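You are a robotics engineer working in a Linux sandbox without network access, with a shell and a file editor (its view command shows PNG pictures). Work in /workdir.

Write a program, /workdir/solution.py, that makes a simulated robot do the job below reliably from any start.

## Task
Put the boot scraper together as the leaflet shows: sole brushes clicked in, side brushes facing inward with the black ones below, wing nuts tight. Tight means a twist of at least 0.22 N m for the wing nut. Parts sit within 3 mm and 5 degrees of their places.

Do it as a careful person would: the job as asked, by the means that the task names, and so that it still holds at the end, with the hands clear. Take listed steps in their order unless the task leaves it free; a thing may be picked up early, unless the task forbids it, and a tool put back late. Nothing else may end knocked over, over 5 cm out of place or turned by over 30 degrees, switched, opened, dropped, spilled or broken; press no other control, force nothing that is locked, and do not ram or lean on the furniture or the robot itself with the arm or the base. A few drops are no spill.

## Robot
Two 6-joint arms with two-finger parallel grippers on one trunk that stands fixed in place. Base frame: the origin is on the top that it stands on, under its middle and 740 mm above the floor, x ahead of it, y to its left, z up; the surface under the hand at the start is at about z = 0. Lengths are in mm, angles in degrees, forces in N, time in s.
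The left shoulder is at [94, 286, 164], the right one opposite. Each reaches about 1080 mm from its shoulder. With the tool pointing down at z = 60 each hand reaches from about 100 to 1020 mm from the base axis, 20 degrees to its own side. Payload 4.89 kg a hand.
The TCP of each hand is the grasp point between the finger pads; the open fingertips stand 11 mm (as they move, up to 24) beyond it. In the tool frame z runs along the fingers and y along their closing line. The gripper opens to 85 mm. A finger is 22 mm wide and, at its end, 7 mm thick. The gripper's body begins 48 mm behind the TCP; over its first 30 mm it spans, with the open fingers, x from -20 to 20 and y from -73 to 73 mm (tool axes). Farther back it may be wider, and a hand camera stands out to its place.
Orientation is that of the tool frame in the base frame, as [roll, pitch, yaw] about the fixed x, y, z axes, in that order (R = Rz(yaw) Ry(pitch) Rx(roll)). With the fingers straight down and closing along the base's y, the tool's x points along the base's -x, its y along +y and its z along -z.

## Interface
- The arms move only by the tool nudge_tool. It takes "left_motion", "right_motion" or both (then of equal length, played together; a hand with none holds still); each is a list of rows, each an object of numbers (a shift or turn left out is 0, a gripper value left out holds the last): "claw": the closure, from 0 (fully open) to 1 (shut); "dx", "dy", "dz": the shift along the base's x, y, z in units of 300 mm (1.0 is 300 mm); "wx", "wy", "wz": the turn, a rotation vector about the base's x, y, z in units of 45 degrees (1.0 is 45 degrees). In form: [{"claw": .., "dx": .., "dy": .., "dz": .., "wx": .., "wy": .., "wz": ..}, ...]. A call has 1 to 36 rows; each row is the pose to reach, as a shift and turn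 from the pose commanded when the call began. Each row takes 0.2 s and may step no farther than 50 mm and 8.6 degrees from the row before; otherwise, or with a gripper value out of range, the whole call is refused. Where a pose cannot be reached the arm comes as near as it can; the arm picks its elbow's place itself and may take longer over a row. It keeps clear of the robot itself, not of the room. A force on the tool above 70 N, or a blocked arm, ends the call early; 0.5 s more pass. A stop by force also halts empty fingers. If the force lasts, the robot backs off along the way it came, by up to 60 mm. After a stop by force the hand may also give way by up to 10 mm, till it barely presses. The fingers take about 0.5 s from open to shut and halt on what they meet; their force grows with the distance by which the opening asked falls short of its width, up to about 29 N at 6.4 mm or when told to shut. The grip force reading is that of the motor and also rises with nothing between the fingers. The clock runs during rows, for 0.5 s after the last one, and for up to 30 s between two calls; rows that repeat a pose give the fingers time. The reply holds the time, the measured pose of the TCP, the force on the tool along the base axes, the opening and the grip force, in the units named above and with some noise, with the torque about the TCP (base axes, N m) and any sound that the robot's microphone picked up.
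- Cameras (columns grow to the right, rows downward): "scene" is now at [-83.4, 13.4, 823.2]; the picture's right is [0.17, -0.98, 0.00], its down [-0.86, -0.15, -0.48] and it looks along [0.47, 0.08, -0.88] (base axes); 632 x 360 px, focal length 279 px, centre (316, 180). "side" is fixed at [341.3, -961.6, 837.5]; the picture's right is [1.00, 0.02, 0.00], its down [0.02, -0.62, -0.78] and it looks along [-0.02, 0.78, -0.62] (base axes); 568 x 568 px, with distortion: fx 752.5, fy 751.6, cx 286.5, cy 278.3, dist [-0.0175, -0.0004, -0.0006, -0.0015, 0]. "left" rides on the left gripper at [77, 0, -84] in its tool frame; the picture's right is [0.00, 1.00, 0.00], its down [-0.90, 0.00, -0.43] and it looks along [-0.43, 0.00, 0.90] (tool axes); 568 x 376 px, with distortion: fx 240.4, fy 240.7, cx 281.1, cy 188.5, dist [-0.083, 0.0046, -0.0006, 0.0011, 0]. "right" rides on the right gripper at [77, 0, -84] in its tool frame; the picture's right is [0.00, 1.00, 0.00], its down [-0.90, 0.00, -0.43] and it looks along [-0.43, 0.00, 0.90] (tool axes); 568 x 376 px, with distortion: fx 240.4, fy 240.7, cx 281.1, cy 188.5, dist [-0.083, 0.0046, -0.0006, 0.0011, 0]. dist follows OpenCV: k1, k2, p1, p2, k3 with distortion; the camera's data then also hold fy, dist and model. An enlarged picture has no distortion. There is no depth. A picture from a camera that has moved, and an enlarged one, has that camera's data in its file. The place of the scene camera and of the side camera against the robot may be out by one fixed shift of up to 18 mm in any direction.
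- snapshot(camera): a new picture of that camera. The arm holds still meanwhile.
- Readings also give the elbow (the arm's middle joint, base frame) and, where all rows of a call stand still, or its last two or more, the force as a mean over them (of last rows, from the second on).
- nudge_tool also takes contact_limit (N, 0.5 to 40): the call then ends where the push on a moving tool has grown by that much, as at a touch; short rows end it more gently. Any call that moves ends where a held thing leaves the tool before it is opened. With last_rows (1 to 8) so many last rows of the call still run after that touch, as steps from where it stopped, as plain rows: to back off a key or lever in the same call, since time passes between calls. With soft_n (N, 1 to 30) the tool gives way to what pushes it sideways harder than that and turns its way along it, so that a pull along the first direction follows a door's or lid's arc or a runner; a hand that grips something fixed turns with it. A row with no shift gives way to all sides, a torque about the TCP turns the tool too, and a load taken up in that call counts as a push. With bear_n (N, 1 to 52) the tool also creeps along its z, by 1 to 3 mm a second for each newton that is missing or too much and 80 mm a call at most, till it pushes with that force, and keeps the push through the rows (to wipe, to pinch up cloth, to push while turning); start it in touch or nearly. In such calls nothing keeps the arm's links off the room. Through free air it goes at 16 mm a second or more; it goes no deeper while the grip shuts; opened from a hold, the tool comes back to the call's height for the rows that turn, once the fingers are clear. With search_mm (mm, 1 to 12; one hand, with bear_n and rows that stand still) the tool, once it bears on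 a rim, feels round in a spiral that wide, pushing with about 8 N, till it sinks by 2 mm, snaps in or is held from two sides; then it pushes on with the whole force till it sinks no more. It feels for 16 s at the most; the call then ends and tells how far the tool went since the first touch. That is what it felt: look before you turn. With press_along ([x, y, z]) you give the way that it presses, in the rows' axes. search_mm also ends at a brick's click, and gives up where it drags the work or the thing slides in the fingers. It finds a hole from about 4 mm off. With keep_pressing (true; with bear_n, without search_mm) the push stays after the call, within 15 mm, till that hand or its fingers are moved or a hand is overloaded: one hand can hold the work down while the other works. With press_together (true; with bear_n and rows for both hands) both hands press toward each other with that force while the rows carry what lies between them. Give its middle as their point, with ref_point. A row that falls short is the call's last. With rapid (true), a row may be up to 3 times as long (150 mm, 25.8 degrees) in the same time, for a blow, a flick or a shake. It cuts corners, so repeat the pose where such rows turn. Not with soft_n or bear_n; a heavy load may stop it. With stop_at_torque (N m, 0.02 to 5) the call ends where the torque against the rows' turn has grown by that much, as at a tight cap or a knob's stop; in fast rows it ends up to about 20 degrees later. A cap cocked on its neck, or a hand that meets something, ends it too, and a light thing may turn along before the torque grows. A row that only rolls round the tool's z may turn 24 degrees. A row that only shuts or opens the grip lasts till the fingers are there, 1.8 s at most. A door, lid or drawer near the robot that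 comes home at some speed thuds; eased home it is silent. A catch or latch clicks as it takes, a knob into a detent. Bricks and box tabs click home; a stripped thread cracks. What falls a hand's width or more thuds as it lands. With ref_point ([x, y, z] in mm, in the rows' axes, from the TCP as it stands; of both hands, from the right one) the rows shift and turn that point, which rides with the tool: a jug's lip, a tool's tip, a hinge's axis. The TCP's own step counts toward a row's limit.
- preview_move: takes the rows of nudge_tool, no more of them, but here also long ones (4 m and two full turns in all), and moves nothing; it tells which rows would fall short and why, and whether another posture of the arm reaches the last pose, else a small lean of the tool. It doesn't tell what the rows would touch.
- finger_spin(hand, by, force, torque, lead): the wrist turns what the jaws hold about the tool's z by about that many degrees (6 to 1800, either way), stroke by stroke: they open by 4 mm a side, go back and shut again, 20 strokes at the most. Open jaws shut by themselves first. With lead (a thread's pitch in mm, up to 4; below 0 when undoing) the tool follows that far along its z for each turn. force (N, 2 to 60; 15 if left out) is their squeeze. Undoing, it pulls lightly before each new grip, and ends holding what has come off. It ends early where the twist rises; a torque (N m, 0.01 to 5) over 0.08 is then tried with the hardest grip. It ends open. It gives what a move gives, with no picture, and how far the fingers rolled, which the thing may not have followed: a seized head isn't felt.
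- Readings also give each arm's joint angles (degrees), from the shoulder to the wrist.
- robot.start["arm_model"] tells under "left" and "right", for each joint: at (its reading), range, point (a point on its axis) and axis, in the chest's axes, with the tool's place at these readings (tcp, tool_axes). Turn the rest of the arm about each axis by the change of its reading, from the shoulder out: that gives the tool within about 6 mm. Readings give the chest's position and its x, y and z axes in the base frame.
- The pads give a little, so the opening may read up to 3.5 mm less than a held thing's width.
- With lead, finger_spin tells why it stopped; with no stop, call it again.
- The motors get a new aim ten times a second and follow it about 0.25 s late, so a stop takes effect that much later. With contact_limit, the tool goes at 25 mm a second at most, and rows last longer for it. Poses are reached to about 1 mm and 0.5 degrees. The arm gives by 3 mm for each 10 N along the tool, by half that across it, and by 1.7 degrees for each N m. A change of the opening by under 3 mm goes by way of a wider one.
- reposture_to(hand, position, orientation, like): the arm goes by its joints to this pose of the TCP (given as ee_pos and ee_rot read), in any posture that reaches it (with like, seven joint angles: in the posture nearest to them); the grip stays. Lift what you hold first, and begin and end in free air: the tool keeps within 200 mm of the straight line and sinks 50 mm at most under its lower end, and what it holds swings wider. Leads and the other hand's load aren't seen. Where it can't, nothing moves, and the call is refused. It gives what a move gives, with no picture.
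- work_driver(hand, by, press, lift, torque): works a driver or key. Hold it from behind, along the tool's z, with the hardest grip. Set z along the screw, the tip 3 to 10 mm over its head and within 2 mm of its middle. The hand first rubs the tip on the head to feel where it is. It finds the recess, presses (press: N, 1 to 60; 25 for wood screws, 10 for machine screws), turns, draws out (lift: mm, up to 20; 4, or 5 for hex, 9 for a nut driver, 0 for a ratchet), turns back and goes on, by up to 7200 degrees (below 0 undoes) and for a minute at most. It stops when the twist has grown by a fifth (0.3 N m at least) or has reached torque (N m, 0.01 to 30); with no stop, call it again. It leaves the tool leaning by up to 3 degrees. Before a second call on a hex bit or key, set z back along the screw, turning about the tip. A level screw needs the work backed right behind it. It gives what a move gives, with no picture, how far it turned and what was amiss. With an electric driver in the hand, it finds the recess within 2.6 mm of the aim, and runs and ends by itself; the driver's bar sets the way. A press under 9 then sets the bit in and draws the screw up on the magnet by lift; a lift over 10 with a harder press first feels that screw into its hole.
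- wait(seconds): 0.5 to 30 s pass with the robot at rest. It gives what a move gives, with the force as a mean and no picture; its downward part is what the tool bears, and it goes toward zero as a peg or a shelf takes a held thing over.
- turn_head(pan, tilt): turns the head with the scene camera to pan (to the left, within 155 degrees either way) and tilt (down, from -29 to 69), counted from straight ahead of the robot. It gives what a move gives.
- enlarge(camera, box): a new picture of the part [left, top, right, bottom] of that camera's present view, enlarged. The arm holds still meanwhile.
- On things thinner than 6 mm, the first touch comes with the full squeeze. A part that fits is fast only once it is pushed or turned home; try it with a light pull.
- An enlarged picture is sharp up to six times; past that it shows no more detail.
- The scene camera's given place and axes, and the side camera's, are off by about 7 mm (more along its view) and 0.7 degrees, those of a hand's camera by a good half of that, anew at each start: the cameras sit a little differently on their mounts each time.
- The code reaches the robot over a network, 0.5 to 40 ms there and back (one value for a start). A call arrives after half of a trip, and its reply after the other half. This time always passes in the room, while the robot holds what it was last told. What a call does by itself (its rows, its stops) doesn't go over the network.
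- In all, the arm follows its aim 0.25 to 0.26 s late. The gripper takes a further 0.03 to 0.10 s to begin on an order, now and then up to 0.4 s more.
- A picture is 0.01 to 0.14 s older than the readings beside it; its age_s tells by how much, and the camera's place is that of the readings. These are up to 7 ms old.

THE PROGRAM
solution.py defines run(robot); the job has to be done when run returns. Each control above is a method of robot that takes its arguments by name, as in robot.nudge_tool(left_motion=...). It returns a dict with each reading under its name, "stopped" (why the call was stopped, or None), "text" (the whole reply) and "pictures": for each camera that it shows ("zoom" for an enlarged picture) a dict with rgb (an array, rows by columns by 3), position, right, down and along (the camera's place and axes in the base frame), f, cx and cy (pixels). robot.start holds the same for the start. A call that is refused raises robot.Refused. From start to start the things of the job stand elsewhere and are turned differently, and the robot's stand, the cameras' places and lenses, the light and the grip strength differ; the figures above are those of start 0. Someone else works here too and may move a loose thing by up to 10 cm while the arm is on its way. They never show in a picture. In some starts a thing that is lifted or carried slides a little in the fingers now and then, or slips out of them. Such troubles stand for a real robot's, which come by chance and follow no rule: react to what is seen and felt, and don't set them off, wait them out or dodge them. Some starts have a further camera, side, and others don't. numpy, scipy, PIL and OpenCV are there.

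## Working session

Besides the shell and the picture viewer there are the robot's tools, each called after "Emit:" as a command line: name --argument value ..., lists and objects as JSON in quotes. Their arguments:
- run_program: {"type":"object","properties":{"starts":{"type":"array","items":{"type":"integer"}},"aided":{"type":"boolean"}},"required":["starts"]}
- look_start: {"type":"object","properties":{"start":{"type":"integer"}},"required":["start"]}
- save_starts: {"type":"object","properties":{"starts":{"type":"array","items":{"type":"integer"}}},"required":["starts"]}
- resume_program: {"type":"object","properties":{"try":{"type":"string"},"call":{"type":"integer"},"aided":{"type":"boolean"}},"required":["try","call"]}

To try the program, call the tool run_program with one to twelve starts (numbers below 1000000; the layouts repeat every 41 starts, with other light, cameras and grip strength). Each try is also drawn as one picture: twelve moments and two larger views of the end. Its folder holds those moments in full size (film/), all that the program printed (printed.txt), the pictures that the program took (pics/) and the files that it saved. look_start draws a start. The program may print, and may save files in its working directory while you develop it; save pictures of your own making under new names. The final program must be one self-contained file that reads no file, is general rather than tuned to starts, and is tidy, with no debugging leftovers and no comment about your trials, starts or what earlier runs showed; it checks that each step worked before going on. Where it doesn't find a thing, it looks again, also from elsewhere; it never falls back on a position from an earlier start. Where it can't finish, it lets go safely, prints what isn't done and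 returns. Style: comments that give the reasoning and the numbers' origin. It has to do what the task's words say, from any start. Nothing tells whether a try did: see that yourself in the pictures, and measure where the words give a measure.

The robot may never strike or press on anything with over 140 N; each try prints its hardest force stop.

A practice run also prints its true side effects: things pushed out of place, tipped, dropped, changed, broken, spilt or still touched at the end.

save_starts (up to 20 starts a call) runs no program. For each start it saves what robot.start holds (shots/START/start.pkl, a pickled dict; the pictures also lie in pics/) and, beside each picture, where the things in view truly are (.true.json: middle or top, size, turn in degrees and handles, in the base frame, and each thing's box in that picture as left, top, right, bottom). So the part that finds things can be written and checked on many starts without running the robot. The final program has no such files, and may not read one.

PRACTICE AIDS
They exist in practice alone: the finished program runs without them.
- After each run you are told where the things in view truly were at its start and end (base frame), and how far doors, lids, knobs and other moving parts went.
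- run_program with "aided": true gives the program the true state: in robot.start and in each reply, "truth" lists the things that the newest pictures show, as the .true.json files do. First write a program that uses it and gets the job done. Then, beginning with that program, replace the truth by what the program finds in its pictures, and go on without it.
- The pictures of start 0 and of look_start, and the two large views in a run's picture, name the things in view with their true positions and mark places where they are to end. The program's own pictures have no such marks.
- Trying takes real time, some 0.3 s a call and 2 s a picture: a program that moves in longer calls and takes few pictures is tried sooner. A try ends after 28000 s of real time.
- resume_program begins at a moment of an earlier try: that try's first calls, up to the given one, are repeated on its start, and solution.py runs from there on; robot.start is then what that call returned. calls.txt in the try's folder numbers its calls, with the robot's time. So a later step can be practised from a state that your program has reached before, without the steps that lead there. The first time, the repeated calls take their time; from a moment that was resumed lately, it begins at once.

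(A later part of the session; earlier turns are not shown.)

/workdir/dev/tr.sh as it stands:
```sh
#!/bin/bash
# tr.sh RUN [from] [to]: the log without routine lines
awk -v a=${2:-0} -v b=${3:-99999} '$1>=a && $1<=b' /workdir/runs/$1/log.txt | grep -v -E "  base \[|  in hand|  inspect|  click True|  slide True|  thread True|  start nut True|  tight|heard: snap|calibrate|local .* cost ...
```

Emit:
run_program --starts '[123,124,125,126,127,128,129,130,131,132,133,134]' --aided true

```text
start 123: the program ran to its end; ended at 1298 s after 792 calls; force stops 0; side effects: none; picture: runs/025_start123/film.png
truly, at the start (base frame, mm): scraper base middle [263.0, 124.0, 50.0], turned -90.0 degrees; scraper bar middle [418.0, 242.0, 21.0], turned -94.0 degrees; stiff side brush middle [271.0, 364.0, 13.0], turned -34.0 degrees; soft side brush middle [521.0, 453.0, 13.0], turned 170.0 degrees; stiff side brush middle [297.0, -140.0, 13.0], turned 91.0 degrees; soft side brush middle [255.0, -59.0, 13.0], turned -86.0 degrees; spacer sleeve middle [456.0, 175.0, 14.0], turned 67.0 degrees; spacer sleeve middle [394.0, 345.0, 14.0], turned 56.0 degrees; spacer sleeve middle [420.0, -71.0, 14.0], turned 32.0 degrees; spacer sleeve middle [368.0, -279.0, 14.0], turned -115.0 degrees; sole brush middle [307.0, 525.0, 18.0], turned -136.0 degrees; sole brush middle [236.0, -225.0, 18.0], turned -79.0 degrees; wing nut middle [425.0, 405.0, 10.0], turned 134.0 degrees; wing nut middle [441.0, 511.0, 10.0], turned 24.0 degrees; wing nut middle [442.0, 101.0, 10.0], turned 128.0 degrees; wing nut middle [547.0, -215.0, 10.0], turned 149.0 degrees
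truly, at the end (base frame, mm): scraper base middle [262.0, 125.0, 50.0], turned -90.0 degrees; scraper bar middle [181.0, 125.0, 34.0], turned -90.0 degrees; stiff side brush middle [276.0, 43.0, 54.0], turned 90.0 degrees; soft side brush middle [276.0, 42.0, 80.0], turned 90.0 degrees; stiff side brush middle [276.0, 206.0, 54.0], turned -90.0 degrees; soft side brush middle [277.0, 207.0, 80.0], turned -90.0 degrees; spacer sleeve middle [327.0, 30.0, 27.0], turned 62.0 degrees; spacer sleeve middle [227.0, 30.0, 27.0], turned 63.0 degrees; spacer sleeve middle [326.0, 220.0, 27.0], turned 20.0 degrees; spacer sleeve middle [226.0, 219.0, 27.0], turned -51.0 degrees; sole brush middle [282.0, 94.0, 31.0], turned -90.0 degrees; sole brush middle [282.0, 156.0, 31.0], turned -90.0 degrees; wing nut middle [327.0, 30.0, 103.0], turned -102.0 degrees; wing nut middle [226.0, 220.0, 103.0], turned 17.0 degrees; wing nut middle [326.0, 220.0, 103.0], turned -28.0 degrees; wing nut middle [227.0, 30.0, 103.0], turned -27.0 degrees
The boot scraper is put together.

start 124: the program ran to its end; ended at 1899 s after 1044 calls; force stops 0; side effects: none; picture: runs/025_start124/film.png
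truly, at the start (base frame, mm): scraper base middle [279.0, 276.0, 50.0], turned -95.0 degrees; scraper bar middle [475.0, 301.0, 21.0], turned -64.0 degrees; stiff side brush middle [328.0, 457.0, 13.0], turned -85.0 degrees; soft side brush middle [327.0, 545.0, 13.0], turned -83.0 degrees; stiff side brush middle [265.0, 24.0, 13.0], turned 89.0 degrees; soft side brush middle [316.0, 104.0, 13.0], turned 90.0 degrees; spacer sleeve middle [497.0, 422.0, 14.0], turned -148.0 degrees; spacer sleeve middle [346.0, 667.0, 14.0], turned 152.0 degrees; spacer sleeve middle [517.0, -100.0, 14.0], turned -175.0 degrees; spacer sleeve middle [460.0, 70.0, 14.0], turned -38.0 degrees; sole brush middle [144.0, 613.0, 18.0], turned -33.0 degrees; sole brush middle [302.0, -57.0, 18.0], turned -86.0 degrees; wing nut middle [474.0, 471.0, 10.0], turned -33.0 degrees; wing nut middle [498.0, 552.0, 10.0], turned 26.0 degrees; wing nut middle [405.0, 6.0, 10.0], turned -101.0 degrees; wing nut middle [419.0, -54.0, 10.0], turned 145.0 degrees
truly, at the end (base frame, mm): scraper base middle [297.0, 239.0, 50.0], turned -95.0 degrees; scraper bar middle [216.0, 244.0, 34.0], turned -95.0 degrees; stiff side brush middle [317.0, 319.0, 54.0], turned -94.0 degrees; soft side brush middle [318.0, 320.0, 80.0], turned -94.0 degrees; stiff side brush middle [305.0, 156.0, 54.0], turned 85.0 degrees; soft side brush middle [305.0, 157.0, 80.0], turned 85.0 degrees; spacer sleeve middle [269.0, 336.0, 27.0], turned -103.0 degrees; spacer sleeve middle [353.0, 139.0, 27.0], turned 137.0 degrees; spacer sleeve middle [369.0, 329.0, 27.0], turned -176.0 degrees; spacer sleeve middle [254.0, 147.0, 27.0], turned -36.0 degrees; sole brush middle [315.0, 206.0, 31.0], turned 85.0 degrees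; sole brush middle [320.0, 268.0, 31.0], turned -95.0 degrees; wing nut middle [369.0, 328.0, 103.0], turned 177.0 degrees; wing nut middle [424.0, 600.0, 10.0], turned -44.0 degrees; wing nut middle [405.0, 6.0, 10.0], turned -101.0 degrees; wing nut middle [419.0, -54.0, 10.0], turned 145.0 degrees
dev limit

start 125: the program ran to its end; ended at 1498 s after 873 calls; force stops 0; side effects: none; picture: runs/025_start125/film.png
truly, at the start (base frame, mm): scraper base middle [316.0, 83.0, 50.0], turned -89.0 degrees; scraper bar middle [484.0, 16.0, 21.0], turned -93.0 degrees; stiff side brush middle [362.0, 257.0, 13.0], turned -84.0 degrees; soft side brush middle [419.0, 384.0, 13.0], turned 83.0 degrees; stiff side brush middle [336.0, -168.0, 13.0], turned 90.0 degrees; soft side brush middle [325.0, -98.0, 13.0], turned 90.0 degrees; spacer sleeve middle [615.0, 374.0, 14.0], turned 40.0 degrees; spacer sleeve middle [611.0, 452.0, 14.0], turned 27.0 degrees; spacer sleeve middle [581.0, -172.0, 14.0], turned 74.0 degrees; spacer sleeve middle [462.0, -98.0, 14.0], turned -1.0 degrees; sole brush middle [248.0, 438.0, 18.0], turned -41.0 degrees; sole brush middle [364.0, -263.0, 18.0], turned -79.0 degrees; wing nut middle [467.0, 156.0, 10.0], turned 128.0 degrees; wing nut middle [340.0, 487.0, 10.0], turned -101.0 degrees; wing nut middle [547.0, -285.0, 10.0], turned -6.0 degrees; wing nut middle [500.0, -236.0, 10.0], turned -44.0 degrees
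truly, at the end (base frame, mm): scraper base middle [316.0, 83.0, 50.0], turned -89.0 degrees; scraper bar middle [234.0, 83.0, 34.0], turned -89.0 degrees; stiff side brush middle [330.0, 165.0, 54.0], turned -89.0 degrees; soft side brush middle [329.0, 166.0, 80.0], turned -89.0 degrees; stiff side brush middle [331.0, 1.0, 54.0], turned 91.0 degrees; soft side brush middle [330.0, 1.0, 80.0], turned 91.0 degrees; spacer sleeve middle [379.0, 178.0, 27.0], turned 82.0 degrees; spacer sleeve middle [280.0, -13.0, 27.0], turned 70.0 degrees; spacer sleeve middle [280.0, 178.0, 27.0], turned -8.0 degrees; sole brush middle [336.0, 52.0, 31.0], turned -89.0 degrees; sole brush middle [336.0, 114.0, 31.0], turned -90.0 degrees; wing nut middle [379.0, 179.0, 103.0], turned -79.0 degrees; wing nut middle [279.0, 178.0, 103.0], turned -11.0 degrees; wing nut middle [281.0, -12.0, 103.0], turned 160.0 degrees; wing nut middle [381.0, -11.0, 103.0], turned 155.0 degrees
The boot scraper is put together.

start 126: the program ran to its end; ended at 1374 s after 784 calls; force stops 0; side effects: none; picture: runs/025_start126/film.png
truly, at the start (base frame, mm): scraper base middle [309.0, 378.0, 50.0], turned -88.0 degrees; scraper bar middle [463.0, 461.0, 21.0], turned -72.0 degrees; stiff side brush middle [275.0, 558.0, 13.0], turned -92.0 degrees; soft side brush middle [364.0, 650.0, 13.0], turned -101.0 degrees; stiff side brush middle [383.0, 103.0, 13.0], turned -91.0 degrees; soft side brush middle [228.0, 185.0, 13.0], turned 85.0 degrees; spacer sleeve middle [255.0, 781.0, 14.0], turned 41.0 degrees; spacer sleeve middle [232.0, 717.0, 14.0], turned 131.0 degrees; spacer sleeve middle [361.0, 163.0, 14.0], turned 44.0 degrees; spacer sleeve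 middle [506.0, 94.0, 14.0], turned -9.0 degrees; sole brush middle [423.0, 776.0, 18.0], turned -68.0 degrees; sole brush middle [347.0, 29.0, 18.0], turned -101.0 degrees; wing nut middle [494.0, 581.0, 10.0], turned -108.0 degrees; wing nut middle [123.0, 612.0, 10.0], turned -24.0 degrees; wing nut middle [400.0, 214.0, 10.0], turned 106.0 degrees; wing nut middle [634.0, 100.0, 10.0], turned -83.0 degrees
truly, at the end (base frame, mm): scraper base middle [329.0, 412.0, 50.0], turned -87.0 degrees; scraper bar middle [248.0, 408.0, 34.0], turned 93.0 degrees; stiff side brush middle [347.0, 332.0, 54.0], turned 92.0 degrees; soft side brush middle [340.0, 495.0, 80.0], turned -87.0 degrees; stiff side brush middle [340.0, 495.0, 54.0], turned -87.0 degrees; soft side brush middle [346.0, 331.0, 80.0], turned 92.0 degrees; spacer sleeve middle [289.0, 505.0, 27.0], turned 38.0 degrees; spacer sleeve middle [388.0, 510.0, 27.0], turned 132.0 degrees; spacer sleeve middle [397.0, 320.0, 27.0], turned 55.0 degrees; spacer sleeve middle [297.0, 316.0, 27.0], turned -11.0 degrees; sole brush middle [351.0, 382.0, 31.0], turned -88.0 degrees; sole brush middle [348.0, 444.0, 31.0], turned -88.0 degrees; wing nut middle [397.0, 320.0, 103.0], turned 74.0 degrees; wing nut middle [289.0, 506.0, 103.0], turned 112.0 degrees; wing nut middle [389.0, 510.0, 103.0], turned -75.0 degrees; wing nut middle [297.0, 316.0, 103.0], turned 19.0 degrees
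The boot scraper is put together.

start 127: the program ran to its end; ended at 1457 s after 885 calls; force stops 0; side effects: none; picture: runs/025_start127/film.png
truly, at the start (base frame, mm): scraper base middle [325.0, 280.0, 50.0], turned -90.0 degrees; scraper bar middle [468.0, 175.0, 21.0], turned 102.0 degrees; stiff side brush middle [296.0, 494.0, 13.0], turned 87.0 degrees; soft side brush middle [340.0, 577.0, 13.0], turned -94.0 degrees; stiff side brush middle [100.0, 138.0, 13.0], turned -72.0 degrees; soft side brush middle [325.0, 79.0, 13.0], turned 105.0 degrees; spacer sleeve middle [612.0, 530.0, 14.0], turned -18.0 degrees; spacer sleeve middle [202.0, 569.0, 14.0], turned -156.0 degrees; spacer sleeve middle [397.0, 3.0, 14.0], turned 125.0 degrees; spacer sleeve middle [451.0, 36.0, 14.0], turned -72.0 degrees; sole brush middle [412.0, 683.0, 18.0], turned 78.0 degrees; sole brush middle [366.0, -64.0, 18.0], turned -96.0 degrees; wing nut middle [459.0, 435.0, 10.0], turned -72.0 degrees; wing nut middle [466.0, 557.0, 10.0], turned -37.0 degrees; wing nut middle [560.0, 27.0, 10.0], turned 52.0 degrees; wing nut middle [617.0, -30.0, 10.0], turned -87.0 degrees
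truly, at the end (base frame, mm): scraper base middle [324.0, 280.0, 50.0], turned -90.0 degrees; scraper bar middle [242.0, 280.0, 34.0], turned 90.0 degrees; stiff side brush middle [337.0, 198.0, 54.0], turned 90.0 degrees; soft side brush middle [337.0, 362.0, 80.0], turned -90.0 degrees; stiff side brush middle [339.0, 361.0, 54.0], turned -90.0 degrees; soft side brush middle [338.0, 197.0, 80.0], turned 90.0 degrees; spacer sleeve middle [288.0, 375.0, 27.0], turned -24.0 degrees; spacer sleeve middle [388.0, 184.0, 27.0], turned -158.0 degrees; spacer sleeve middle [288.0, 185.0, 27.0], turned 115.0 degrees; spacer sleeve middle [388.0, 375.0, 27.0], turned -64.0 degrees; sole brush middle [344.0, 249.0, 31.0], turned 90.0 degrees; sole brush middle [344.0, 311.0, 31.0], turned -90.0 degrees; wing nut middle [388.0, 185.0, 103.0], turned 81.0 degrees; wing nut middle [288.0, 185.0, 103.0], turned 149.0 degrees; wing nut middle [288.0, 375.0, 103.0], turned -38.0 degrees; wing nut middle [388.0, 375.0, 103.0], turned 81.0 degrees
The boot scraper is put together.

start 128: the program ran to its end; ended at 1364 s after 816 calls; force stops 0; side effects: none; picture: runs/025_start128/film.png
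truly, at the start (base frame, mm): scraper base middle [354.0, 284.0, 50.0], turned -90.0 degrees; scraper bar middle [570.0, 591.0, 21.0], turned -7.0 degrees; stiff side brush middle [349.0, 454.0, 13.0], turned -86.0 degrees; soft side brush middle [387.0, 543.0, 13.0], turned -84.0 degrees; stiff side brush middle [233.0, 14.0, 13.0], turned -101.0 degrees; soft side brush middle [334.0, 107.0, 13.0], turned 95.0 degrees; spacer sleeve middle [355.0, 664.0, 14.0], turned 173.0 degrees; spacer sleeve middle [221.0, 694.0, 14.0], turned 126.0 degrees; spacer sleeve middle [497.0, 329.0, 14.0], turned 2.0 degrees; spacer sleeve middle [430.0, -38.0, 14.0], turned -84.0 degrees; sole brush middle [208.0, 559.0, 18.0], turned -96.0 degrees; sole brush middle [290.0, -81.0, 18.0], turned -87.0 degrees; wing nut middle [493.0, 261.0, 10.0], turned -177.0 degrees; wing nut middle [570.0, 658.0, 10.0], turned 24.0 degrees; wing nut middle [486.0, 32.0, 10.0], turned 147.0 degrees; wing nut middle [553.0, 0.0, 10.0], turned -112.0 degrees
truly, at the end (base frame, mm): scraper base middle [352.0, 285.0, 50.0], turned -90.0 degrees; scraper bar middle [271.0, 285.0, 34.0], turned -90.0 degrees; stiff side brush middle [366.0, 202.0, 54.0], turned 90.0 degrees; soft side brush middle [367.0, 367.0, 80.0], turned -90.0 degrees; stiff side brush middle [366.0, 366.0, 54.0], turned -90.0 degrees; soft side brush middle [366.0, 203.0, 80.0], turned 90.0 degrees; spacer sleeve middle [316.0, 190.0, 27.0], turned 171.0 degrees; spacer sleeve middle [317.0, 379.0, 27.0], turned 119.0 degrees; spacer sleeve middle [416.0, 189.0, 27.0], turned 3.0 degrees; spacer sleeve middle [417.0, 379.0, 27.0], turned -80.0 degrees; sole brush middle [372.0, 254.0, 31.0], turned -90.0 degrees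; sole brush middle [372.0, 316.0, 31.0], turned -90.0 degrees; wing nut middle [316.0, 190.0, 103.0], turned 1.0 degrees; wing nut middle [316.0, 380.0, 103.0], turned -127.0 degrees; wing nut middle [416.0, 190.0, 103.0], turned 1.0 degrees; wing nut middle [416.0, 380.0, 103.0], turned 38.0 degrees
The boot scraper is put together.

start 129: the program ran to its end; ended at 1258 s after 749 calls; force stops 0; side effects: none; picture: runs/025_start129/film.png
truly, at the start (base frame, mm): scraper base middle [297.0, 68.0, 50.0], turned -90.0 degrees; scraper bar middle [461.0, 168.0, 21.0], turned 78.0 degrees; stiff side brush middle [289.0, 262.0, 13.0], turned -98.0 degrees; soft side brush middle [240.0, 358.0, 13.0], turned -89.0 degrees; stiff side brush middle [289.0, -190.0, 13.0], turned -87.0 degrees; soft side brush middle [300.0, -112.0, 13.0], turned 89.0 degrees; spacer sleeve middle [401.0, 304.0, 14.0], turned -144.0 degrees; spacer sleeve middle [232.0, 421.0, 14.0], turned -100.0 degrees; spacer sleeve middle [489.0, -96.0, 14.0], turned -63.0 degrees; spacer sleeve middle [347.0, -281.0, 14.0], turned -54.0 degrees; sole brush middle [390.0, 433.0, 18.0], turned -81.0 degrees; sole brush middle [238.0, -279.0, 18.0], turned -98.0 degrees; wing nut middle [418.0, 362.0, 10.0], turned -65.0 degrees; wing nut middle [556.0, 364.0, 10.0], turned -12.0 degrees; wing nut middle [412.0, -229.0, 10.0], turned -44.0 degrees; wing nut middle [444.0, -167.0, 10.0], turned 175.0 degrees
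truly, at the end (base frame, mm): scraper base middle [297.0, 68.0, 50.0], turned -90.0 degrees; scraper bar middle [215.0, 68.0, 34.0], turned 90.0 degrees; stiff side brush middle [310.0, 150.0, 54.0], turned -90.0 degrees; soft side brush middle [310.0, 150.0, 80.0], turned -90.0 degrees; stiff side brush middle [312.0, -14.0, 54.0], turned 90.0 degrees; soft side brush middle [312.0, -14.0, 80.0], turned 90.0 degrees; spacer sleeve middle [362.0, -26.0, 27.0], turned -140.0 degrees; spacer sleeve middle [262.0, -27.0, 27.0], turned -95.0 degrees; spacer sleeve middle [361.0, 163.0, 27.0], turned -68.0 degrees; spacer sleeve middle [260.0, 163.0, 27.0], turned -49.0 degrees; sole brush middle [317.0, 37.0, 31.0], turned -90.0 degrees; sole brush middle [317.0, 99.0, 31.0], turned 90.0 degrees; wing nut middle [261.0, -27.0, 103.0], turned 90.0 degrees; wing nut middle [361.0, -27.0, 103.0], turned 148.0 degrees; wing nut middle [360.0, 163.0, 103.0], turned 103.0 degrees; wing nut middle [260.0, 163.0, 103.0], turned -31.0 degrees
The boot scraper is put together.

start 130: the program ran to its end; ended at 1467 s after 831 calls; force stops 0; side effects: none; picture: runs/025_start130/film.png
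truly, at the start (base frame, mm): scraper base middle [242.0, 85.0, 50.0], turned -15.0 degrees; scraper bar middle [452.0, 87.0, 21.0], turned 74.0 degrees; stiff side brush middle [300.0, 262.0, 13.0], turned -93.0 degrees; soft side brush middle [302.0, 344.0, 13.0], turned -95.0 degrees; stiff side brush middle [326.0, -195.0, 13.0], turned 93.0 degrees; soft side brush middle [282.0, -115.0, 13.0], turned 91.0 degrees; spacer sleeve middle [414.0, 276.0, 14.0], turned -134.0 degrees; spacer sleeve middle [493.0, 305.0, 14.0], turned 57.0 degrees; spacer sleeve middle [498.0, -38.0, 14.0], turned -19.0 degrees; spacer sleeve middle [667.0, -200.0, 14.0], turned 138.0 degrees; sole brush middle [312.0, 411.0, 18.0], turned -90.0 degrees; sole brush middle [249.0, -290.0, 18.0], turned -91.0 degrees; wing nut middle [395.0, 489.0, 10.0], turned 104.0 degrees; wing nut middle [584.0, 397.0, 10.0], turned 147.0 degrees; wing nut middle [538.0, -177.0, 10.0], turned -22.0 degrees; wing nut middle [484.0, -281.0, 10.0], turned -41.0 degrees
truly, at the end (base frame, mm): scraper base middle [277.0, 61.0, 50.0], turned -14.0 degrees; scraper bar middle [257.0, -18.0, 34.0], turned -14.0 degrees; stiff side brush middle [201.0, 96.0, 54.0], turned -14.0 degrees; soft side brush middle [201.0, 96.0, 80.0], turned -14.0 degrees; stiff side brush middle [360.0, 55.0, 54.0], turned 166.0 degrees; soft side brush middle [361.0, 56.0, 80.0], turned 166.0 degrees; spacer sleeve middle [177.0, 50.0, 27.0], turned -124.0 degrees; spacer sleeve middle [385.0, 101.0, 27.0], turned 68.0 degrees; spacer sleeve middle [360.0, 4.0, 27.0], turned -23.0 degrees; spacer sleeve middle [201.0, 147.0, 27.0], turned 143.0 degrees; sole brush middle [312.0, 73.0, 31.0], turned -14.0 degrees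; sole brush middle [252.0, 88.0, 31.0], turned -14.0 degrees; wing nut middle [360.0, 3.0, 103.0], turned -149.0 degrees; wing nut middle [385.0, 100.0, 103.0], turned 173.0 degrees; wing nut middle [201.0, 147.0, 103.0], turned -27.0 degrees; wing nut middle [176.0, 50.0, 103.0], turned 104.0 degrees
The boot scraper is put together.

start 131: the program ran to its end; ended at 1901 s after 1001 calls; force stops 1, the hardest at 70 N; side effects: none; picture: runs/025_start131/film.png
truly, at the start (base frame, mm): scraper base middle [304.0, 86.0, 50.0], turned 7.0 degrees; scraper bar middle [476.0, 65.0, 21.0], turned -79.0 degrees; stiff side brush middle [265.0, 250.0, 13.0], turned -83.0 degrees; soft side brush middle [294.0, 359.0, 13.0], turned -67.0 degrees; stiff side brush middle [353.0, -172.0, 13.0], turned 88.0 degrees; soft side brush middle [295.0, -88.0, 13.0], turned 98.0 degrees; spacer sleeve middle [487.0, 162.0, 14.0], turned 73.0 degrees; spacer sleeve middle [451.0, 423.0, 14.0], turned 174.0 degrees; spacer sleeve middle [479.0, -68.0, 14.0], turned -152.0 degrees; spacer sleeve middle [586.0, -233.0, 14.0], turned -38.0 degrees; sole brush middle [407.0, 505.0, 18.0], turned 80.0 degrees; sole brush middle [220.0, -283.0, 18.0], turned -79.0 degrees; wing nut middle [538.0, 457.0, 10.0], turned 5.0 degrees; wing nut middle [499.0, 356.0, 10.0], turned -133.0 degrees; wing nut middle [348.0, -269.0, 10.0], turned -127.0 degrees; wing nut middle [629.0, -212.0, 10.0], turned -97.0 degrees
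truly, at the end (base frame, mm): scraper base middle [303.0, 86.0, 50.0], turned 7.0 degrees; scraper bar middle [312.0, 5.0, 34.0], turned 7.0 degrees; stiff side brush middle [382.0, 109.0, 54.0], turned -173.0 degrees; soft side brush middle [220.0, 90.0, 80.0], turned 7.0 degrees; stiff side brush middle [220.0, 89.0, 54.0], turned 7.0 degrees; soft side brush middle [383.0, 110.0, 80.0], turned -173.0 degrees; spacer sleeve middle [402.0, 61.0, 27.0], turned 78.0 degrees; spacer sleeve middle [202.0, 138.0, 27.0], turned -16.0 degrees; spacer sleeve middle [213.0, 39.0, 27.0], turned -150.0 degrees; spacer sleeve middle [390.0, 161.0, 27.0], turned 74.0 degrees; sole brush middle [332.0, 109.0, 31.0], turned -173.0 degrees; sole brush middle [270.0, 102.0, 31.0], turned -173.0 degrees; wing nut middle [201.0, 138.0, 103.0], turned -28.0 degrees; wing nut middle [390.0, 160.0, 103.0], turned 19.0 degrees; wing nut middle [402.0, 61.0, 103.0], turned 76.0 degrees; wing nut middle [213.0, 39.0, 103.0], turned 52.0 degrees
The boot scraper is put together.

start 132: the program ran to its end; ended at 1545 s after 913 calls; force stops 0; side effects: none; picture: runs/025_start132/film.png
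truly, at the start (base frame, mm): scraper base middle [260.0, 125.0, 50.0], turned -89.0 degrees; scraper bar middle [388.0, 175.0, 21.0], turned -92.0 degrees; stiff side brush middle [269.0, 333.0, 13.0], turned -86.0 degrees; soft side brush middle [280.0, 457.0, 13.0], turned -119.0 degrees; stiff side brush middle [286.0, -128.0, 13.0], turned 92.0 degrees; soft side brush middle [242.0, -49.0, 13.0], turned 96.0 degrees; spacer sleeve middle [448.0, 154.0, 14.0], turned -115.0 degrees; spacer sleeve middle [443.0, 98.0, 14.0], turned -65.0 degrees; spacer sleeve middle [562.0, -198.0, 14.0], turned -161.0 degrees; spacer sleeve middle [543.0, -152.0, 14.0], turned -104.0 degrees; sole brush middle [549.0, 467.0, 18.0], turned -63.0 degrees; sole brush middle [298.0, -235.0, 18.0], turned -90.0 degrees; wing nut middle [396.0, 492.0, 10.0], turned 130.0 degrees; wing nut middle [393.0, 312.0, 10.0], turned 72.0 degrees; wing nut middle [441.0, 46.0, 10.0], turned -80.0 degrees; wing nut middle [361.0, -63.0, 10.0], turned -127.0 degrees
truly, at the end (base frame, mm): scraper base middle [259.0, 125.0, 50.0], turned -89.0 degrees; scraper bar middle [178.0, 124.0, 34.0], turned -90.0 degrees; stiff side brush middle [272.0, 206.0, 54.0], turned -89.0 degrees; soft side brush middle [273.0, 207.0, 80.0], turned -89.0 degrees; stiff side brush middle [275.0, 43.0, 54.0], turned 91.0 degrees; soft side brush middle [274.0, 43.0, 80.0], turned 91.0 degrees; spacer sleeve middle [322.0, 221.0, 27.0], turned -107.0 degrees; spacer sleeve middle [224.0, 29.0, 27.0], turned -56.0 degrees; spacer sleeve middle [324.0, 31.0, 27.0], turned -169.0 degrees; spacer sleeve middle [221.0, 219.0, 27.0], turned -102.0 degrees; sole brush middle [279.0, 156.0, 31.0], turned 90.0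 degrees; sole brush middle [280.0, 94.0, 31.0], turned 90.0 degrees; wing nut middle [222.0, 219.0, 103.0], turned -113.0 degrees; wing nut middle [322.0, 221.0, 103.0], turned -111.0 degrees; wing nut middle [324.0, 31.0, 103.0], turned 65.0 degrees; wing nut middle [224.0, 29.0, 103.0], turned 13.0 degrees
The boot scraper is put together.

start 133: the program ran to its end; ended at 1431 s after 885 calls; force stops 0; side effects: none; picture: runs/025_start133/film.png
truly, at the start (base frame, mm): scraper base middle [317.0, 87.0, 50.0], turned -89.0 degrees; scraper bar middle [453.0, 111.0, 21.0], turned -90.0 degrees; stiff side brush middle [309.0, 262.0, 13.0], turned -87.0 degrees; soft side brush middle [242.0, 371.0, 13.0], turned -76.0 degrees; stiff side brush middle [308.0, -171.0, 13.0], turned 90.0 degrees; soft side brush middle [312.0, -91.0, 13.0], turned 90.0 degrees; spacer sleeve middle [455.0, 268.0, 14.0], turned 124.0 degrees; spacer sleeve middle [626.0, 339.0, 14.0], turned -7.0 degrees; spacer sleeve middle [433.0, -224.0, 14.0], turned -126.0 degrees; spacer sleeve middle [445.0, -103.0, 14.0], turned -142.0 degrees; sole brush middle [320.0, 465.0, 18.0], turned -91.0 degrees; sole brush middle [270.0, -249.0, 18.0], turned -106.0 degrees; wing nut middle [374.0, 351.0, 10.0], turned 24.0 degrees; wing nut middle [427.0, 335.0, 10.0], turned -104.0 degrees; wing nut middle [551.0, -255.0, 10.0], turned 169.0 degrees; wing nut middle [462.0, -52.0, 10.0], turned 59.0 degrees
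truly, at the end (base frame, mm): scraper base middle [317.0, 87.0, 50.0], turned -89.0 degrees; scraper bar middle [235.0, 87.0, 34.0], turned -89.0 degrees; stiff side brush middle [330.0, 169.0, 54.0], turned -90.0 degrees; soft side brush middle [330.0, 169.0, 80.0], turned -89.0 degrees; stiff side brush middle [332.0, 5.0, 54.0], turned 90.0 degrees; soft side brush middle [332.0, 5.0, 80.0], turned 90.0 degrees; spacer sleeve middle [281.0, -8.0, 27.0], turned 115.0 degrees; spacer sleeve middle [382.0, -7.0, 27.0], turned -12.0 degrees; spacer sleeve middle [279.0, 181.0, 27.0], turned -130.0 degrees; spacer sleeve middle [380.0, 183.0, 27.0], turned -148.0 degrees; sole brush middle [336.0, 118.0, 31.0], turned -89.0 degrees; sole brush middle [337.0, 56.0, 31.0], turned -90.0 degrees; wing nut middle [282.0, -8.0, 103.0], turned 150.0 degrees; wing nut middle [382.0, -7.0, 103.0], turned 45.0 degrees; wing nut middle [380.0, 183.0, 103.0], turned 63.0 degrees; wing nut middle [280.0, 182.0, 103.0], turned 153.0 degrees
The boot scraper is put together.

start 134: the program ran to its end; ended at 1896 s after 1043 calls; force stops 0; side effects: none; picture: runs/025_start134/film.png
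truly, at the start (base frame, mm): scraper base middle [275.0, 130.0, 50.0], turned -90.0 degrees; scraper bar middle [438.0, 198.0, 21.0], turned -82.0 degrees; stiff side brush middle [222.0, 313.0, 13.0], turned -93.0 degrees; soft side brush middle [275.0, 391.0, 13.0], turned -90.0 degrees; stiff side brush middle [288.0, -141.0, 13.0], turned 90.0 degrees; soft side brush middle [274.0, -55.0, 13.0], turned -90.0 degrees; spacer sleeve middle [398.0, 478.0, 14.0], turned 140.0 degrees; spacer sleeve middle [571.0, 384.0, 14.0], turned 16.0 degrees; spacer sleeve middle [436.0, 91.0, 14.0], turned -104.0 degrees; spacer sleeve middle [429.0, -34.0, 14.0], turned 132.0 degrees; sole brush middle [265.0, 503.0, 18.0], turned -42.0 degrees; sole brush middle [239.0, -227.0, 18.0], turned -97.0 degrees; wing nut middle [414.0, 300.0, 10.0], turned -61.0 degrees; wing nut middle [507.0, 514.0, 10.0], turned 83.0 degrees; wing nut middle [447.0, -110.0, 10.0], turned 72.0 degrees; wing nut middle [357.0, -278.0, 10.0], turned 78.0 degrees
truly, at the end (base frame, mm): scraper base middle [275.0, 130.0, 50.0], turned -90.0 degrees; scraper bar middle [193.0, 130.0, 34.0], turned -90.0 degrees; stiff side brush middle [290.0, 212.0, 54.0], turned -90.0 degrees; soft side brush middle [288.0, 47.0, 80.0], turned 90.0 degrees; stiff side brush middle [288.0, 48.0, 54.0], turned 90.0 degrees; soft side brush middle [288.0, 212.0, 80.0], turned -90.0 degrees; spacer sleeve middle [339.0, 34.0, 27.0], turned 145.0 degrees; spacer sleeve middle [239.0, 225.0, 27.0], turned -2.0 degrees; spacer sleeve middle [340.0, 224.0, 27.0], turned -113.0 degrees; spacer sleeve middle [238.0, 35.0, 27.0], turned 131.0 degrees; sole brush middle [295.0, 161.0, 31.0], turned 90.0 degrees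; sole brush middle [295.0, 99.0, 31.0], turned -90.0 degrees; wing nut middle [339.0, 225.0, 103.0], turned 93.0 degrees; wing nut middle [339.0, 35.0, 103.0], turned -31.0 degrees; wing nut middle [239.0, 35.0, 103.0], turned -119.0 degrees; wing nut middle [239.0, 225.0, 103.0], turned -166.0 degrees
The boot scraper is put together.
```

```bash
cd /workdir; for s in 123 124 125 126 127 128 129 130 131 132 133 134; do echo "$s: $(grep -c TROUBLE runs/025_start$s/log.txt) $(grep TROUBLE runs/025_start$s/log.txt | sed -E 's/ +/ /g; s/TROUBLE in//' | cut -c1-70 | head -4 | tr '\n' '|')"; done; W=170 dev/tr.sh 025_start124 | grep -v -E "FITTED" | tail -70
```

```text
123: 1  297 480  pick_up : the black side brush has slipped out of the finger|
124: 13  132 198  pick_up : the sole brush has slipped out of the fingers| 180 284  put_down : the sole brush has slipped out of the fingers| 209 349  pick_up : the fingers did not close on the sole brush| 243 425  pick_up : the fingers did not close on the sole brush|
125: 0 
126: 0 
127: 1  128 202  inspect : the sole brush is not where it was|
128: 0 
129: 1  78 102  pick_up : the sole brush needs another grip|
130: 1  139 196  pick_up : the sole brush needs another grip|
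131: 5  129 213  pick_up : what the fingers hold does not come up like a sole| 246 441  pick_up : the sleeve has slipped out of the fingers| 316 572  pick_up : the sleeve has slipped out of the fingers| 344 642  put_down : the sleeve has slipped out of the fingers|
132: 2  83 115  pick_up : the sole brush has slipped out of the fingers| 157 274  pick_up : the sole brush has slipped out of the fingers|
133: 2  455 745  pick_up : the fingers did not close on the wing nut| 761 1215  pick_up : the fingers did not close on the wing nut|
134: 7  258 450  pick_up : the hand met something| 373 689  put_down : the black side brush has slipped out of the finge| 407 745  line_up : the black side brush has slid in the fingers| 412 760  put_down : the black side brush has slipped out of the finge|
 343 613 known ['*L.sole b (171 459 z0 y285) 0.91']
 343 613 CLOSE *L.sole b (171 459 z0 y285) 0.91
 356 648 round [170.6 459.3] 45 ['*L.sole b (171 459 z0 y285) 0.86 t-e [ 0.2 -0.8] dz 0.0 yaw -0.3 tilt 96']
 356 648 PICK left *L.sole b (171 459 z0 y285) 0.86 o 65 cost 175.81
 372 675 T pick_up : the fingers did not close on the sole brush
 374 679 search sole brush [170.7 459.4]
 384 696 round [170.7 459.4] 120 ['*L.sole b (171 459 z0 y286) 0.86 t-e [-0.3 -0.6] dz 0.0 yaw -0.7 tilt 96', '*U.sole b (296 469 z30 y5) 0.43 true-est [-126.3 2.2] dz -3
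 384 696 known ['*L.sole b (171 459 z0 y286) 0.86']
 384 696 CLOSE *L.sole b (171 459 z0 y286) 0.86
 397 734 round [170.6 458.8] 45 ['*L.sole b (171 459 z0 y285) 0.86 t-e [-0.3 -0.9] dz 0.0 yaw -0.4 tilt 96']
 405 769 SHOVE True *L.sole b (171 459 z0 y285) 0.86
 405 769 CLOSE *L.sole b (163 488 z0 y285) 0.86
 420 803 round [163.2 487.7] 45 ['*L.sole b (165 487 z0 y284) 0.89 t-e [ 0.8 -0.2] dz 0.0 yaw 0.1 tilt 96']
 420 803 PICK left *L.sole b (165 487 z0 y284) 0.89 o 63 cost 113.00
 431 838 ! [] stopped in row 18 (left hand): the held thing left the tool; the commanded pose is now the measured one
 432 839 T put_down : the sole brush has slipped out of the fingers
 432 839 search sole brush [408.4 309.6]
 440 848 round [408.4 309.6] 120 ['*U.sole b (293 373 z6 y143) 1.00 t-e [1.1 3.2] dz 5.3 yaw -0.7 tilt 165']
 440 848 known ['*U.sole b (293 373 z6 y143) 1.00']
 440 848 CLOSE *U.sole b (293 373 z6 y143) 1.00
 449 866 round [292.8 372.8] 45 ['*U.sole b (292 373 z6 y144) 0.99 t-e [0.4 2.9] dz 5.0 yaw -1.7 tilt 165']
 449 866 PICK left *U.sole b (292 373 z6 y144) 0.99 o 57 cost 74.66
 462 909 PUT *U.sole b (445 181 z0 y90) 1.00
 462 909 CLOSE *U.sole b (445 181 z0 y90) 1.00
 470 917 round [445. 181.] 45 ['*U.sole b (444 183 z0 y91) 0.98 t-e [ 0.3 -0.8] dz 0.0 yaw -0.1 tilt 180']
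 470 917 PICK left *U.sole b (444 183 z0 y91) 0.98 o 52 cost -100
 483 960 PUT *L.sole b (570 -19 z0 y0) 1.00
 483 960 CLOSE *L.sole b (570 -19 z0 y0) 1.00
 492 975 round [570. -19.] 45 ['*L.sole b (571 -11 z0 y-1) 0.93 t-e [-0.5 -0.5] dz 0.0 yaw 0.6 tilt 96']
 492 975 PICK left *L.sole b (571 -11 z0 y-1) 0.93 o 52 cost -100
 499 1001 ! [] stopped in row 12 (left hand): the held thing left the tool; the commanded pose is now the measured one
 500 1002 T pick_up : the sole brush has slipped out of the fingers
 502 1006 search sole brush [569.4 -9.8]
 510 1017 round [569.4 -9.8] 120 ['*sole bru (568 -45 z0 y2) 0.91 t-e [-0.6 -3.5] dz 0.0 yaw -0.2 tilt 0']
 510 1017 known ['*sole bru (568 -45 z0 y2) 0.91']
 510 1017 CLOSE *sole bru (568 -45 z0 y2) 0.91
 518 1030 round [567.5 -44.5] 45 ['*sole bru (568 -46 z0 y2) 0.94 t-e [-1.2 -1.7] dz 0.0 yaw 0.1 tilt 0']
 518 1030 PICK left sole bru (568 -46 z0 y2) 0.94 o 52 cost 0
 548 1083 PICK left scraper (475 304 z0 y116) 0.97 o 30 cost 0
 573 1126 PICK left sleeve (517 -101 z0 y0) 1.00 o 36 cost 0
 602 1178 search: ['the left tool went since the first touch: [-0.4, -0.3, -56.8]', 'hardest press of base, trunk or arm so far: 36 N']
 604 1182 PICK left sleeve (461 70 z0 y0) 1.00 o 36 cost 0
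 634 1228 PICK left sleeve (346 668 z0 y0) 1.00 o 36 cost 0
 668 1280 PICK left sleeve (497 423 z0 y0) 1.00 o 36 cost 0
 684 1332 PUT sleeve (445 181 z0 y45) 1.00
 684 1332 PICK right sleeve (445 181 z0 y45) 1.00 o 36 cost 0
 714 1383 PICK right black si (265 26 z0 y-1) 0.85 o 66 cost 0
 740 1415 T line_up : the black side brush has slid in the fingers
 744 1424 ! [] stopped in row 10 (right hand): the held thing left the tool; the commanded pose is now the measured one
 745 1426 T put_down : the black side brush has slipped out of the fingers
 747 1429 search black side brush [269.2 33.3]
 755 1436 round [269.2 33.3] 120 ['*black si (262 28 z0 y6) 0.81 t-e [ 0.1 -1.7] dz 0.0 yaw 0.1 tilt 3']
 755 1436 known ['black si (327 458 z0 y185) 0.68', '*black si (262 28 z0 y6) 0.81']
 755 1436 CLOSE *black si (262 28 z0 y6) 0.81
 763 1457 round [261.8 27.7] 45 ['*black si (262 28 z0 y6) 0.84 t-e [-0.2 -1.5] dz 0.0 yaw -0.1 tilt 3']
 763 1457 PICK right black si (262 28 z0 y6) 0.84 o 66 cost 0
 783 1488 T line_up : the black side brush has slid in the fingers
 792 1510 PUT *black si (270 31 z0 y0) 1.00
 792 1510 CLOSE *black si (270 31 z0 y0) 1.00
 800 1517 round [270. 31.] 45 ['*black si (269 33 z0 y0) 0.89 t-e [-0.3 -2.2] dz 0.0 yaw -0.1 tilt 0']
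 800 1517 PICK right black si (269 33 z0 y0) 0.89 o 66 cost 0
 830 1569 PICK left black si (327 458 z0 y185) 0.68 o 66 cost 0
 870 1631 PICK left yellow s (326 546 z0 y187) 0.86 o 66 cost 0
 901 1679 PICK left yellow s (121 131 z0 y90) 0.91 o 66 cost 0
 940 1735 PICK left wing nut (474 471 z0 y145) 1.00 o 34 cost 0
1030 1875 PICK left wing nut (497 553 z0 y26) 1.00 o 34 cost 0
1043 1898 ! ['heard: thud'] stopped in row 8 (left hand): the held thing left the tool; the commanded pose is now the measured one
1044 1899 T locate_base : the wing nut has slipped out of the fingers
1044 1899 ENOUGH
1044 1899 END cpu 302.38 real 2520.10 pics 254
```

```bash
cd /workdir; W=230 dev/tr.sh 025_start124 0 410 | cut -c1-230; grep PICK runs/025_start124/log.txt | head -8 | cut -c1-200
```

```text
 71 64 survey [736. 736.] 12 [] 15
 71 64 PULL [278.1 276.1]
 71 64 PICK left yellow s (316 105 z0 y-0) 0.87 o 69 cost 58.12
 87 125 PUT *yellow s (120 131 z0 y90) 1.00
 87 125 pulled [278.1 276.1]
 87 125 CLOSE *yellow s (120 131 z0 y90) 1.00
 96 138 round [120. 131.] 45 ['*yellow s (121 131 z0 y90) 0.91 t-e [-0.4 -0. ] dz 0.0 yaw 0.2 tilt 0']
 96 138 PULL [278.1 276.1]
 124 178 pulled [297.2 238.5]
 124 178 PICK left sole bru (302 -57 z0 y4) 0.91 o 52 cost 0
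 131 197 ! ['heard: thud'] stopped in row 14 (left hand): the held thing left the tool; the commanded pose is now the measured one
 132 198 T pick_up : the sole brush has slipped out of the fingers
 132 198 search sole brush [300.9 -57. ]
 140 205 round [300.9 -57. ] 120 ['*sole bru (298 -56 z0 y4) 0.87 t-e [ 0.6 -3. ] dz 0.0 yaw -0.0 tilt 0']
 140 205 known ['sole bru (146 614 z0 y57) 1.00', '*sole bru (298 -56 z0 y4) 0.87']
 140 205 CLOSE *sole bru (298 -56 z0 y4) 0.87
 148 217 round [298.2 -56. ] 45 ['*sole bru (298 -56 z0 y4) 0.91 t-e [ 0.5 -3. ] dz 0.0 yaw 0.0 tilt 0']
 148 217 PICK left sole bru (298 -56 z0 y4) 0.91 o 52 cost 0
 170 258 FITTED sole brush (-31, 21)
 170 258 PICK left sole bru (146 614 z0 y57) 1.00 o 52 cost 12
 179 283 ! ['heard: thud'] stopped in row 8 (left hand): the held thing left the tool; the commanded pose is now the measured one
 180 284 T put_down : the sole brush has slipped out of the fingers
 180 284 search sole brush [292.8 426. ]
 189 295 round [292.8 426. ] 120 ['*L.sole b (172 457 z0 y285) 0.96 t-e [-2.2 -1.1] dz 0.0 yaw -0.2 tilt 96', '*U.sole b (323 469 z28 y4) 0.52 true-est [-152.9 1.7] dz -27.8 yaw -79.3 tilt 96']
 189 295 known ['*L.sole b (172 457 z0 y285) 0.96']
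 189 295 CLOSE *L.sole b (172 457 z0 y285) 0.96
 202 330 round [171.7 457.2] 45 ['*L.sole b (170 460 z0 y285) 0.87 t-e [ 0.4 -0.6] dz 0.0 yaw -0.2 tilt 96']
 202 330 PICK left *L.sole b (170 460 z0 y285) 0.87 o 65 cost 132.94
 209 349 T pick_up : the fingers did not close on the sole brush
 211 353 search sole brush [170.5 459.6]
 224 370 round [170.5 459.6] 120 ['*L.sole b (171 459 z0 y285) 0.89 t-e [ 0.2 -0.7] dz 0.0 yaw -0.3 tilt 96', '*U.sole b (291 471 z28 y5) 0.51 true-est [-121.2 -2.1] dz -27.6 yaw -79.8 tilt 96']
 224 370 known ['*L.sole b (171 459 z0 y285) 0.89']
 224 370 CLOSE *L.sole b (171 459 z0 y285) 0.89
 237 407 round [170.6 459.4] 45 ['*L.sole b (171 459 z0 y285) 0.86 t-e [-0.1 -0.8] dz 0.0 yaw -0.4 tilt 96']
 237 407 PICK left *L.sole b (171 459 z0 y285) 0.86 o 65 cost 143.84
 243 425 T pick_up : the fingers did not close on the sole brush
 245 429 search sole brush [170.8 459.1]
 258 450 round [170.8 459.1] 120 ['*L.sole b (171 460 z0 y286) 0.91 t-e [ 0.5 -0.7] dz 0.0 yaw -0.5 tilt 96', '*U.sole b (298 478 z27 y5) 0.50 true-est [-129.4 -8.5] dz -26.7 yaw -79.9 tilt 96']
 258 450 known ['*L.sole b (171 460 z0 y286) 0.91']
 258 450 CLOSE *L.sole b (171 460 z0 y286) 0.91
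 271 486 round [170.6 459.6] 45 ['*L.sole b (171 459 z0 y285) 0.86 t-e [ 0.3 -0.8] dz 0.0 yaw -0.4 tilt 96']
 271 486 PICK left *L.sole b (171 459 z0 y285) 0.86 o 63 cost 166.60
 287 512 T pick_up : the fingers did not close on the sole brush
 289 515 search sole brush [170.7 459.5]
 300 531 round [170.7 459.5] 120 ['*L.sole b (170 460 z0 y285) 0.89 t-e [ 0.6 -0.3] dz 0.0 yaw -0.3 tilt 96', '*U.sole b (291 471 z28 y5) 0.48 true-est [-121.4 -1.9] dz -27.6 yaw -79.8 tilt 96']
 300 531 known ['*L.sole b (170 460 z0 y285) 0.89']
 300 531 CLOSE *L.sole b (170 460 z0 y285) 0.89
 313 567 round [170.1 459.7] 45 ['*L.sole b (171 459 z0 y285) 0.88 t-e [-0.2 -0.8] dz 0.0 yaw -0.3 tilt 96']
 313 567 PICK left *L.sole b (171 459 z0 y285) 0.88 o 65 cost 174.57
 329 591 T pick_up : the fingers did not close on the sole brush
 331 595 search sole brush [170.9 459. ]
 343 613 round [170.9 459. ] 120 ['*L.sole b (171 459 z0 y285) 0.91 t-e [ 0.2 -0.6] dz 0.0 yaw -0.4 tilt 96', '*U.sole b (298 478 z26 y5) 0.49 true-est [-128.7 -8.1] dz -26.5 yaw -79.9 tilt 96']
 343 613 known ['*L.sole b (171 459 z0 y285) 0.91']
 343 613 CLOSE *L.sole b (171 459 z0 y285) 0.91
 356 648 round [170.6 459.3] 45 ['*L.sole b (171 459 z0 y285) 0.86 t-e [ 0.2 -0.8] dz 0.0 yaw -0.3 tilt 96']
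 356 648 PICK left *L.sole b (171 459 z0 y285) 0.86 o 65 cost 175.81
 372 675 T pick_up : the fingers did not close on the sole brush
 374 679 search sole brush [170.7 459.4]
 384 696 round [170.7 459.4] 120 ['*L.sole b (171 459 z0 y286) 0.86 t-e [-0.3 -0.6] dz 0.0 yaw -0.7 tilt 96', '*U.sole b (296 469 z30 y5) 0.43 true-est [-126.3 2.2] dz -30.0 yaw -80.4 tilt 96']
 384 696 known ['*L.sole b (171 459 z0 y286) 0.86']
 384 696 CLOSE *L.sole b (171 459 z0 y286) 0.86
 397 734 round [170.6 458.8] 45 ['*L.sole b (171 459 z0 y285) 0.86 t-e [-0.3 -0.9] dz 0.0 yaw -0.4 tilt 96']
 405 769 SHOVE True *L.sole b (171 459 z0 y285) 0.86
 405 769 CLOSE *L.sole b (163 488 z0 y285) 0.86
  71    64 PICK left yellow s (316 105 z0 y-0) 0.87 local [ 0.  -1.7 31.4  8.   0.   0. ] open 69 cost 58.12
 124   178 PICK left sole bru (302 -57 z0 y4) 0.91 local [ 0.  0. 28.  0.  0.  0.] open 52 cost 0
 148   217 PICK left sole bru (298 -56 z0 y4) 0.91 local [ 0.  0. 28.  0.  0.  0.] open 52 cost 0
 170   258 PICK left sole bru (146 614 z0 y57) 1.00 local [ 3.1 -0.  27.7  0.  12.   0. ] open 52 cost 12
 202   330 PICK left *L.sole b (170 460 z0 y285) 0.87 local [-55.    7.5  37.8 -30.    0.    0. ] open 65 cost 132.94
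 237   407 PICK left *L.sole b (171 459 z0 y285) 0.86 local [-58.    7.5  39.8 -30.  -12.    0. ] open 65 cost 143.84
 271   486 PICK left *L.sole b (171 459 z0 y285) 0.86 local [-58.    5.8  37.1 -23.  -12.    0. ] open 63 cost 166.60
 313   567 PICK left *L.sole b (171 459 z0 y285) 0.88 local [-52.    7.5  39.8 -30.   12.    0. ] open 65 cost 174.57
```

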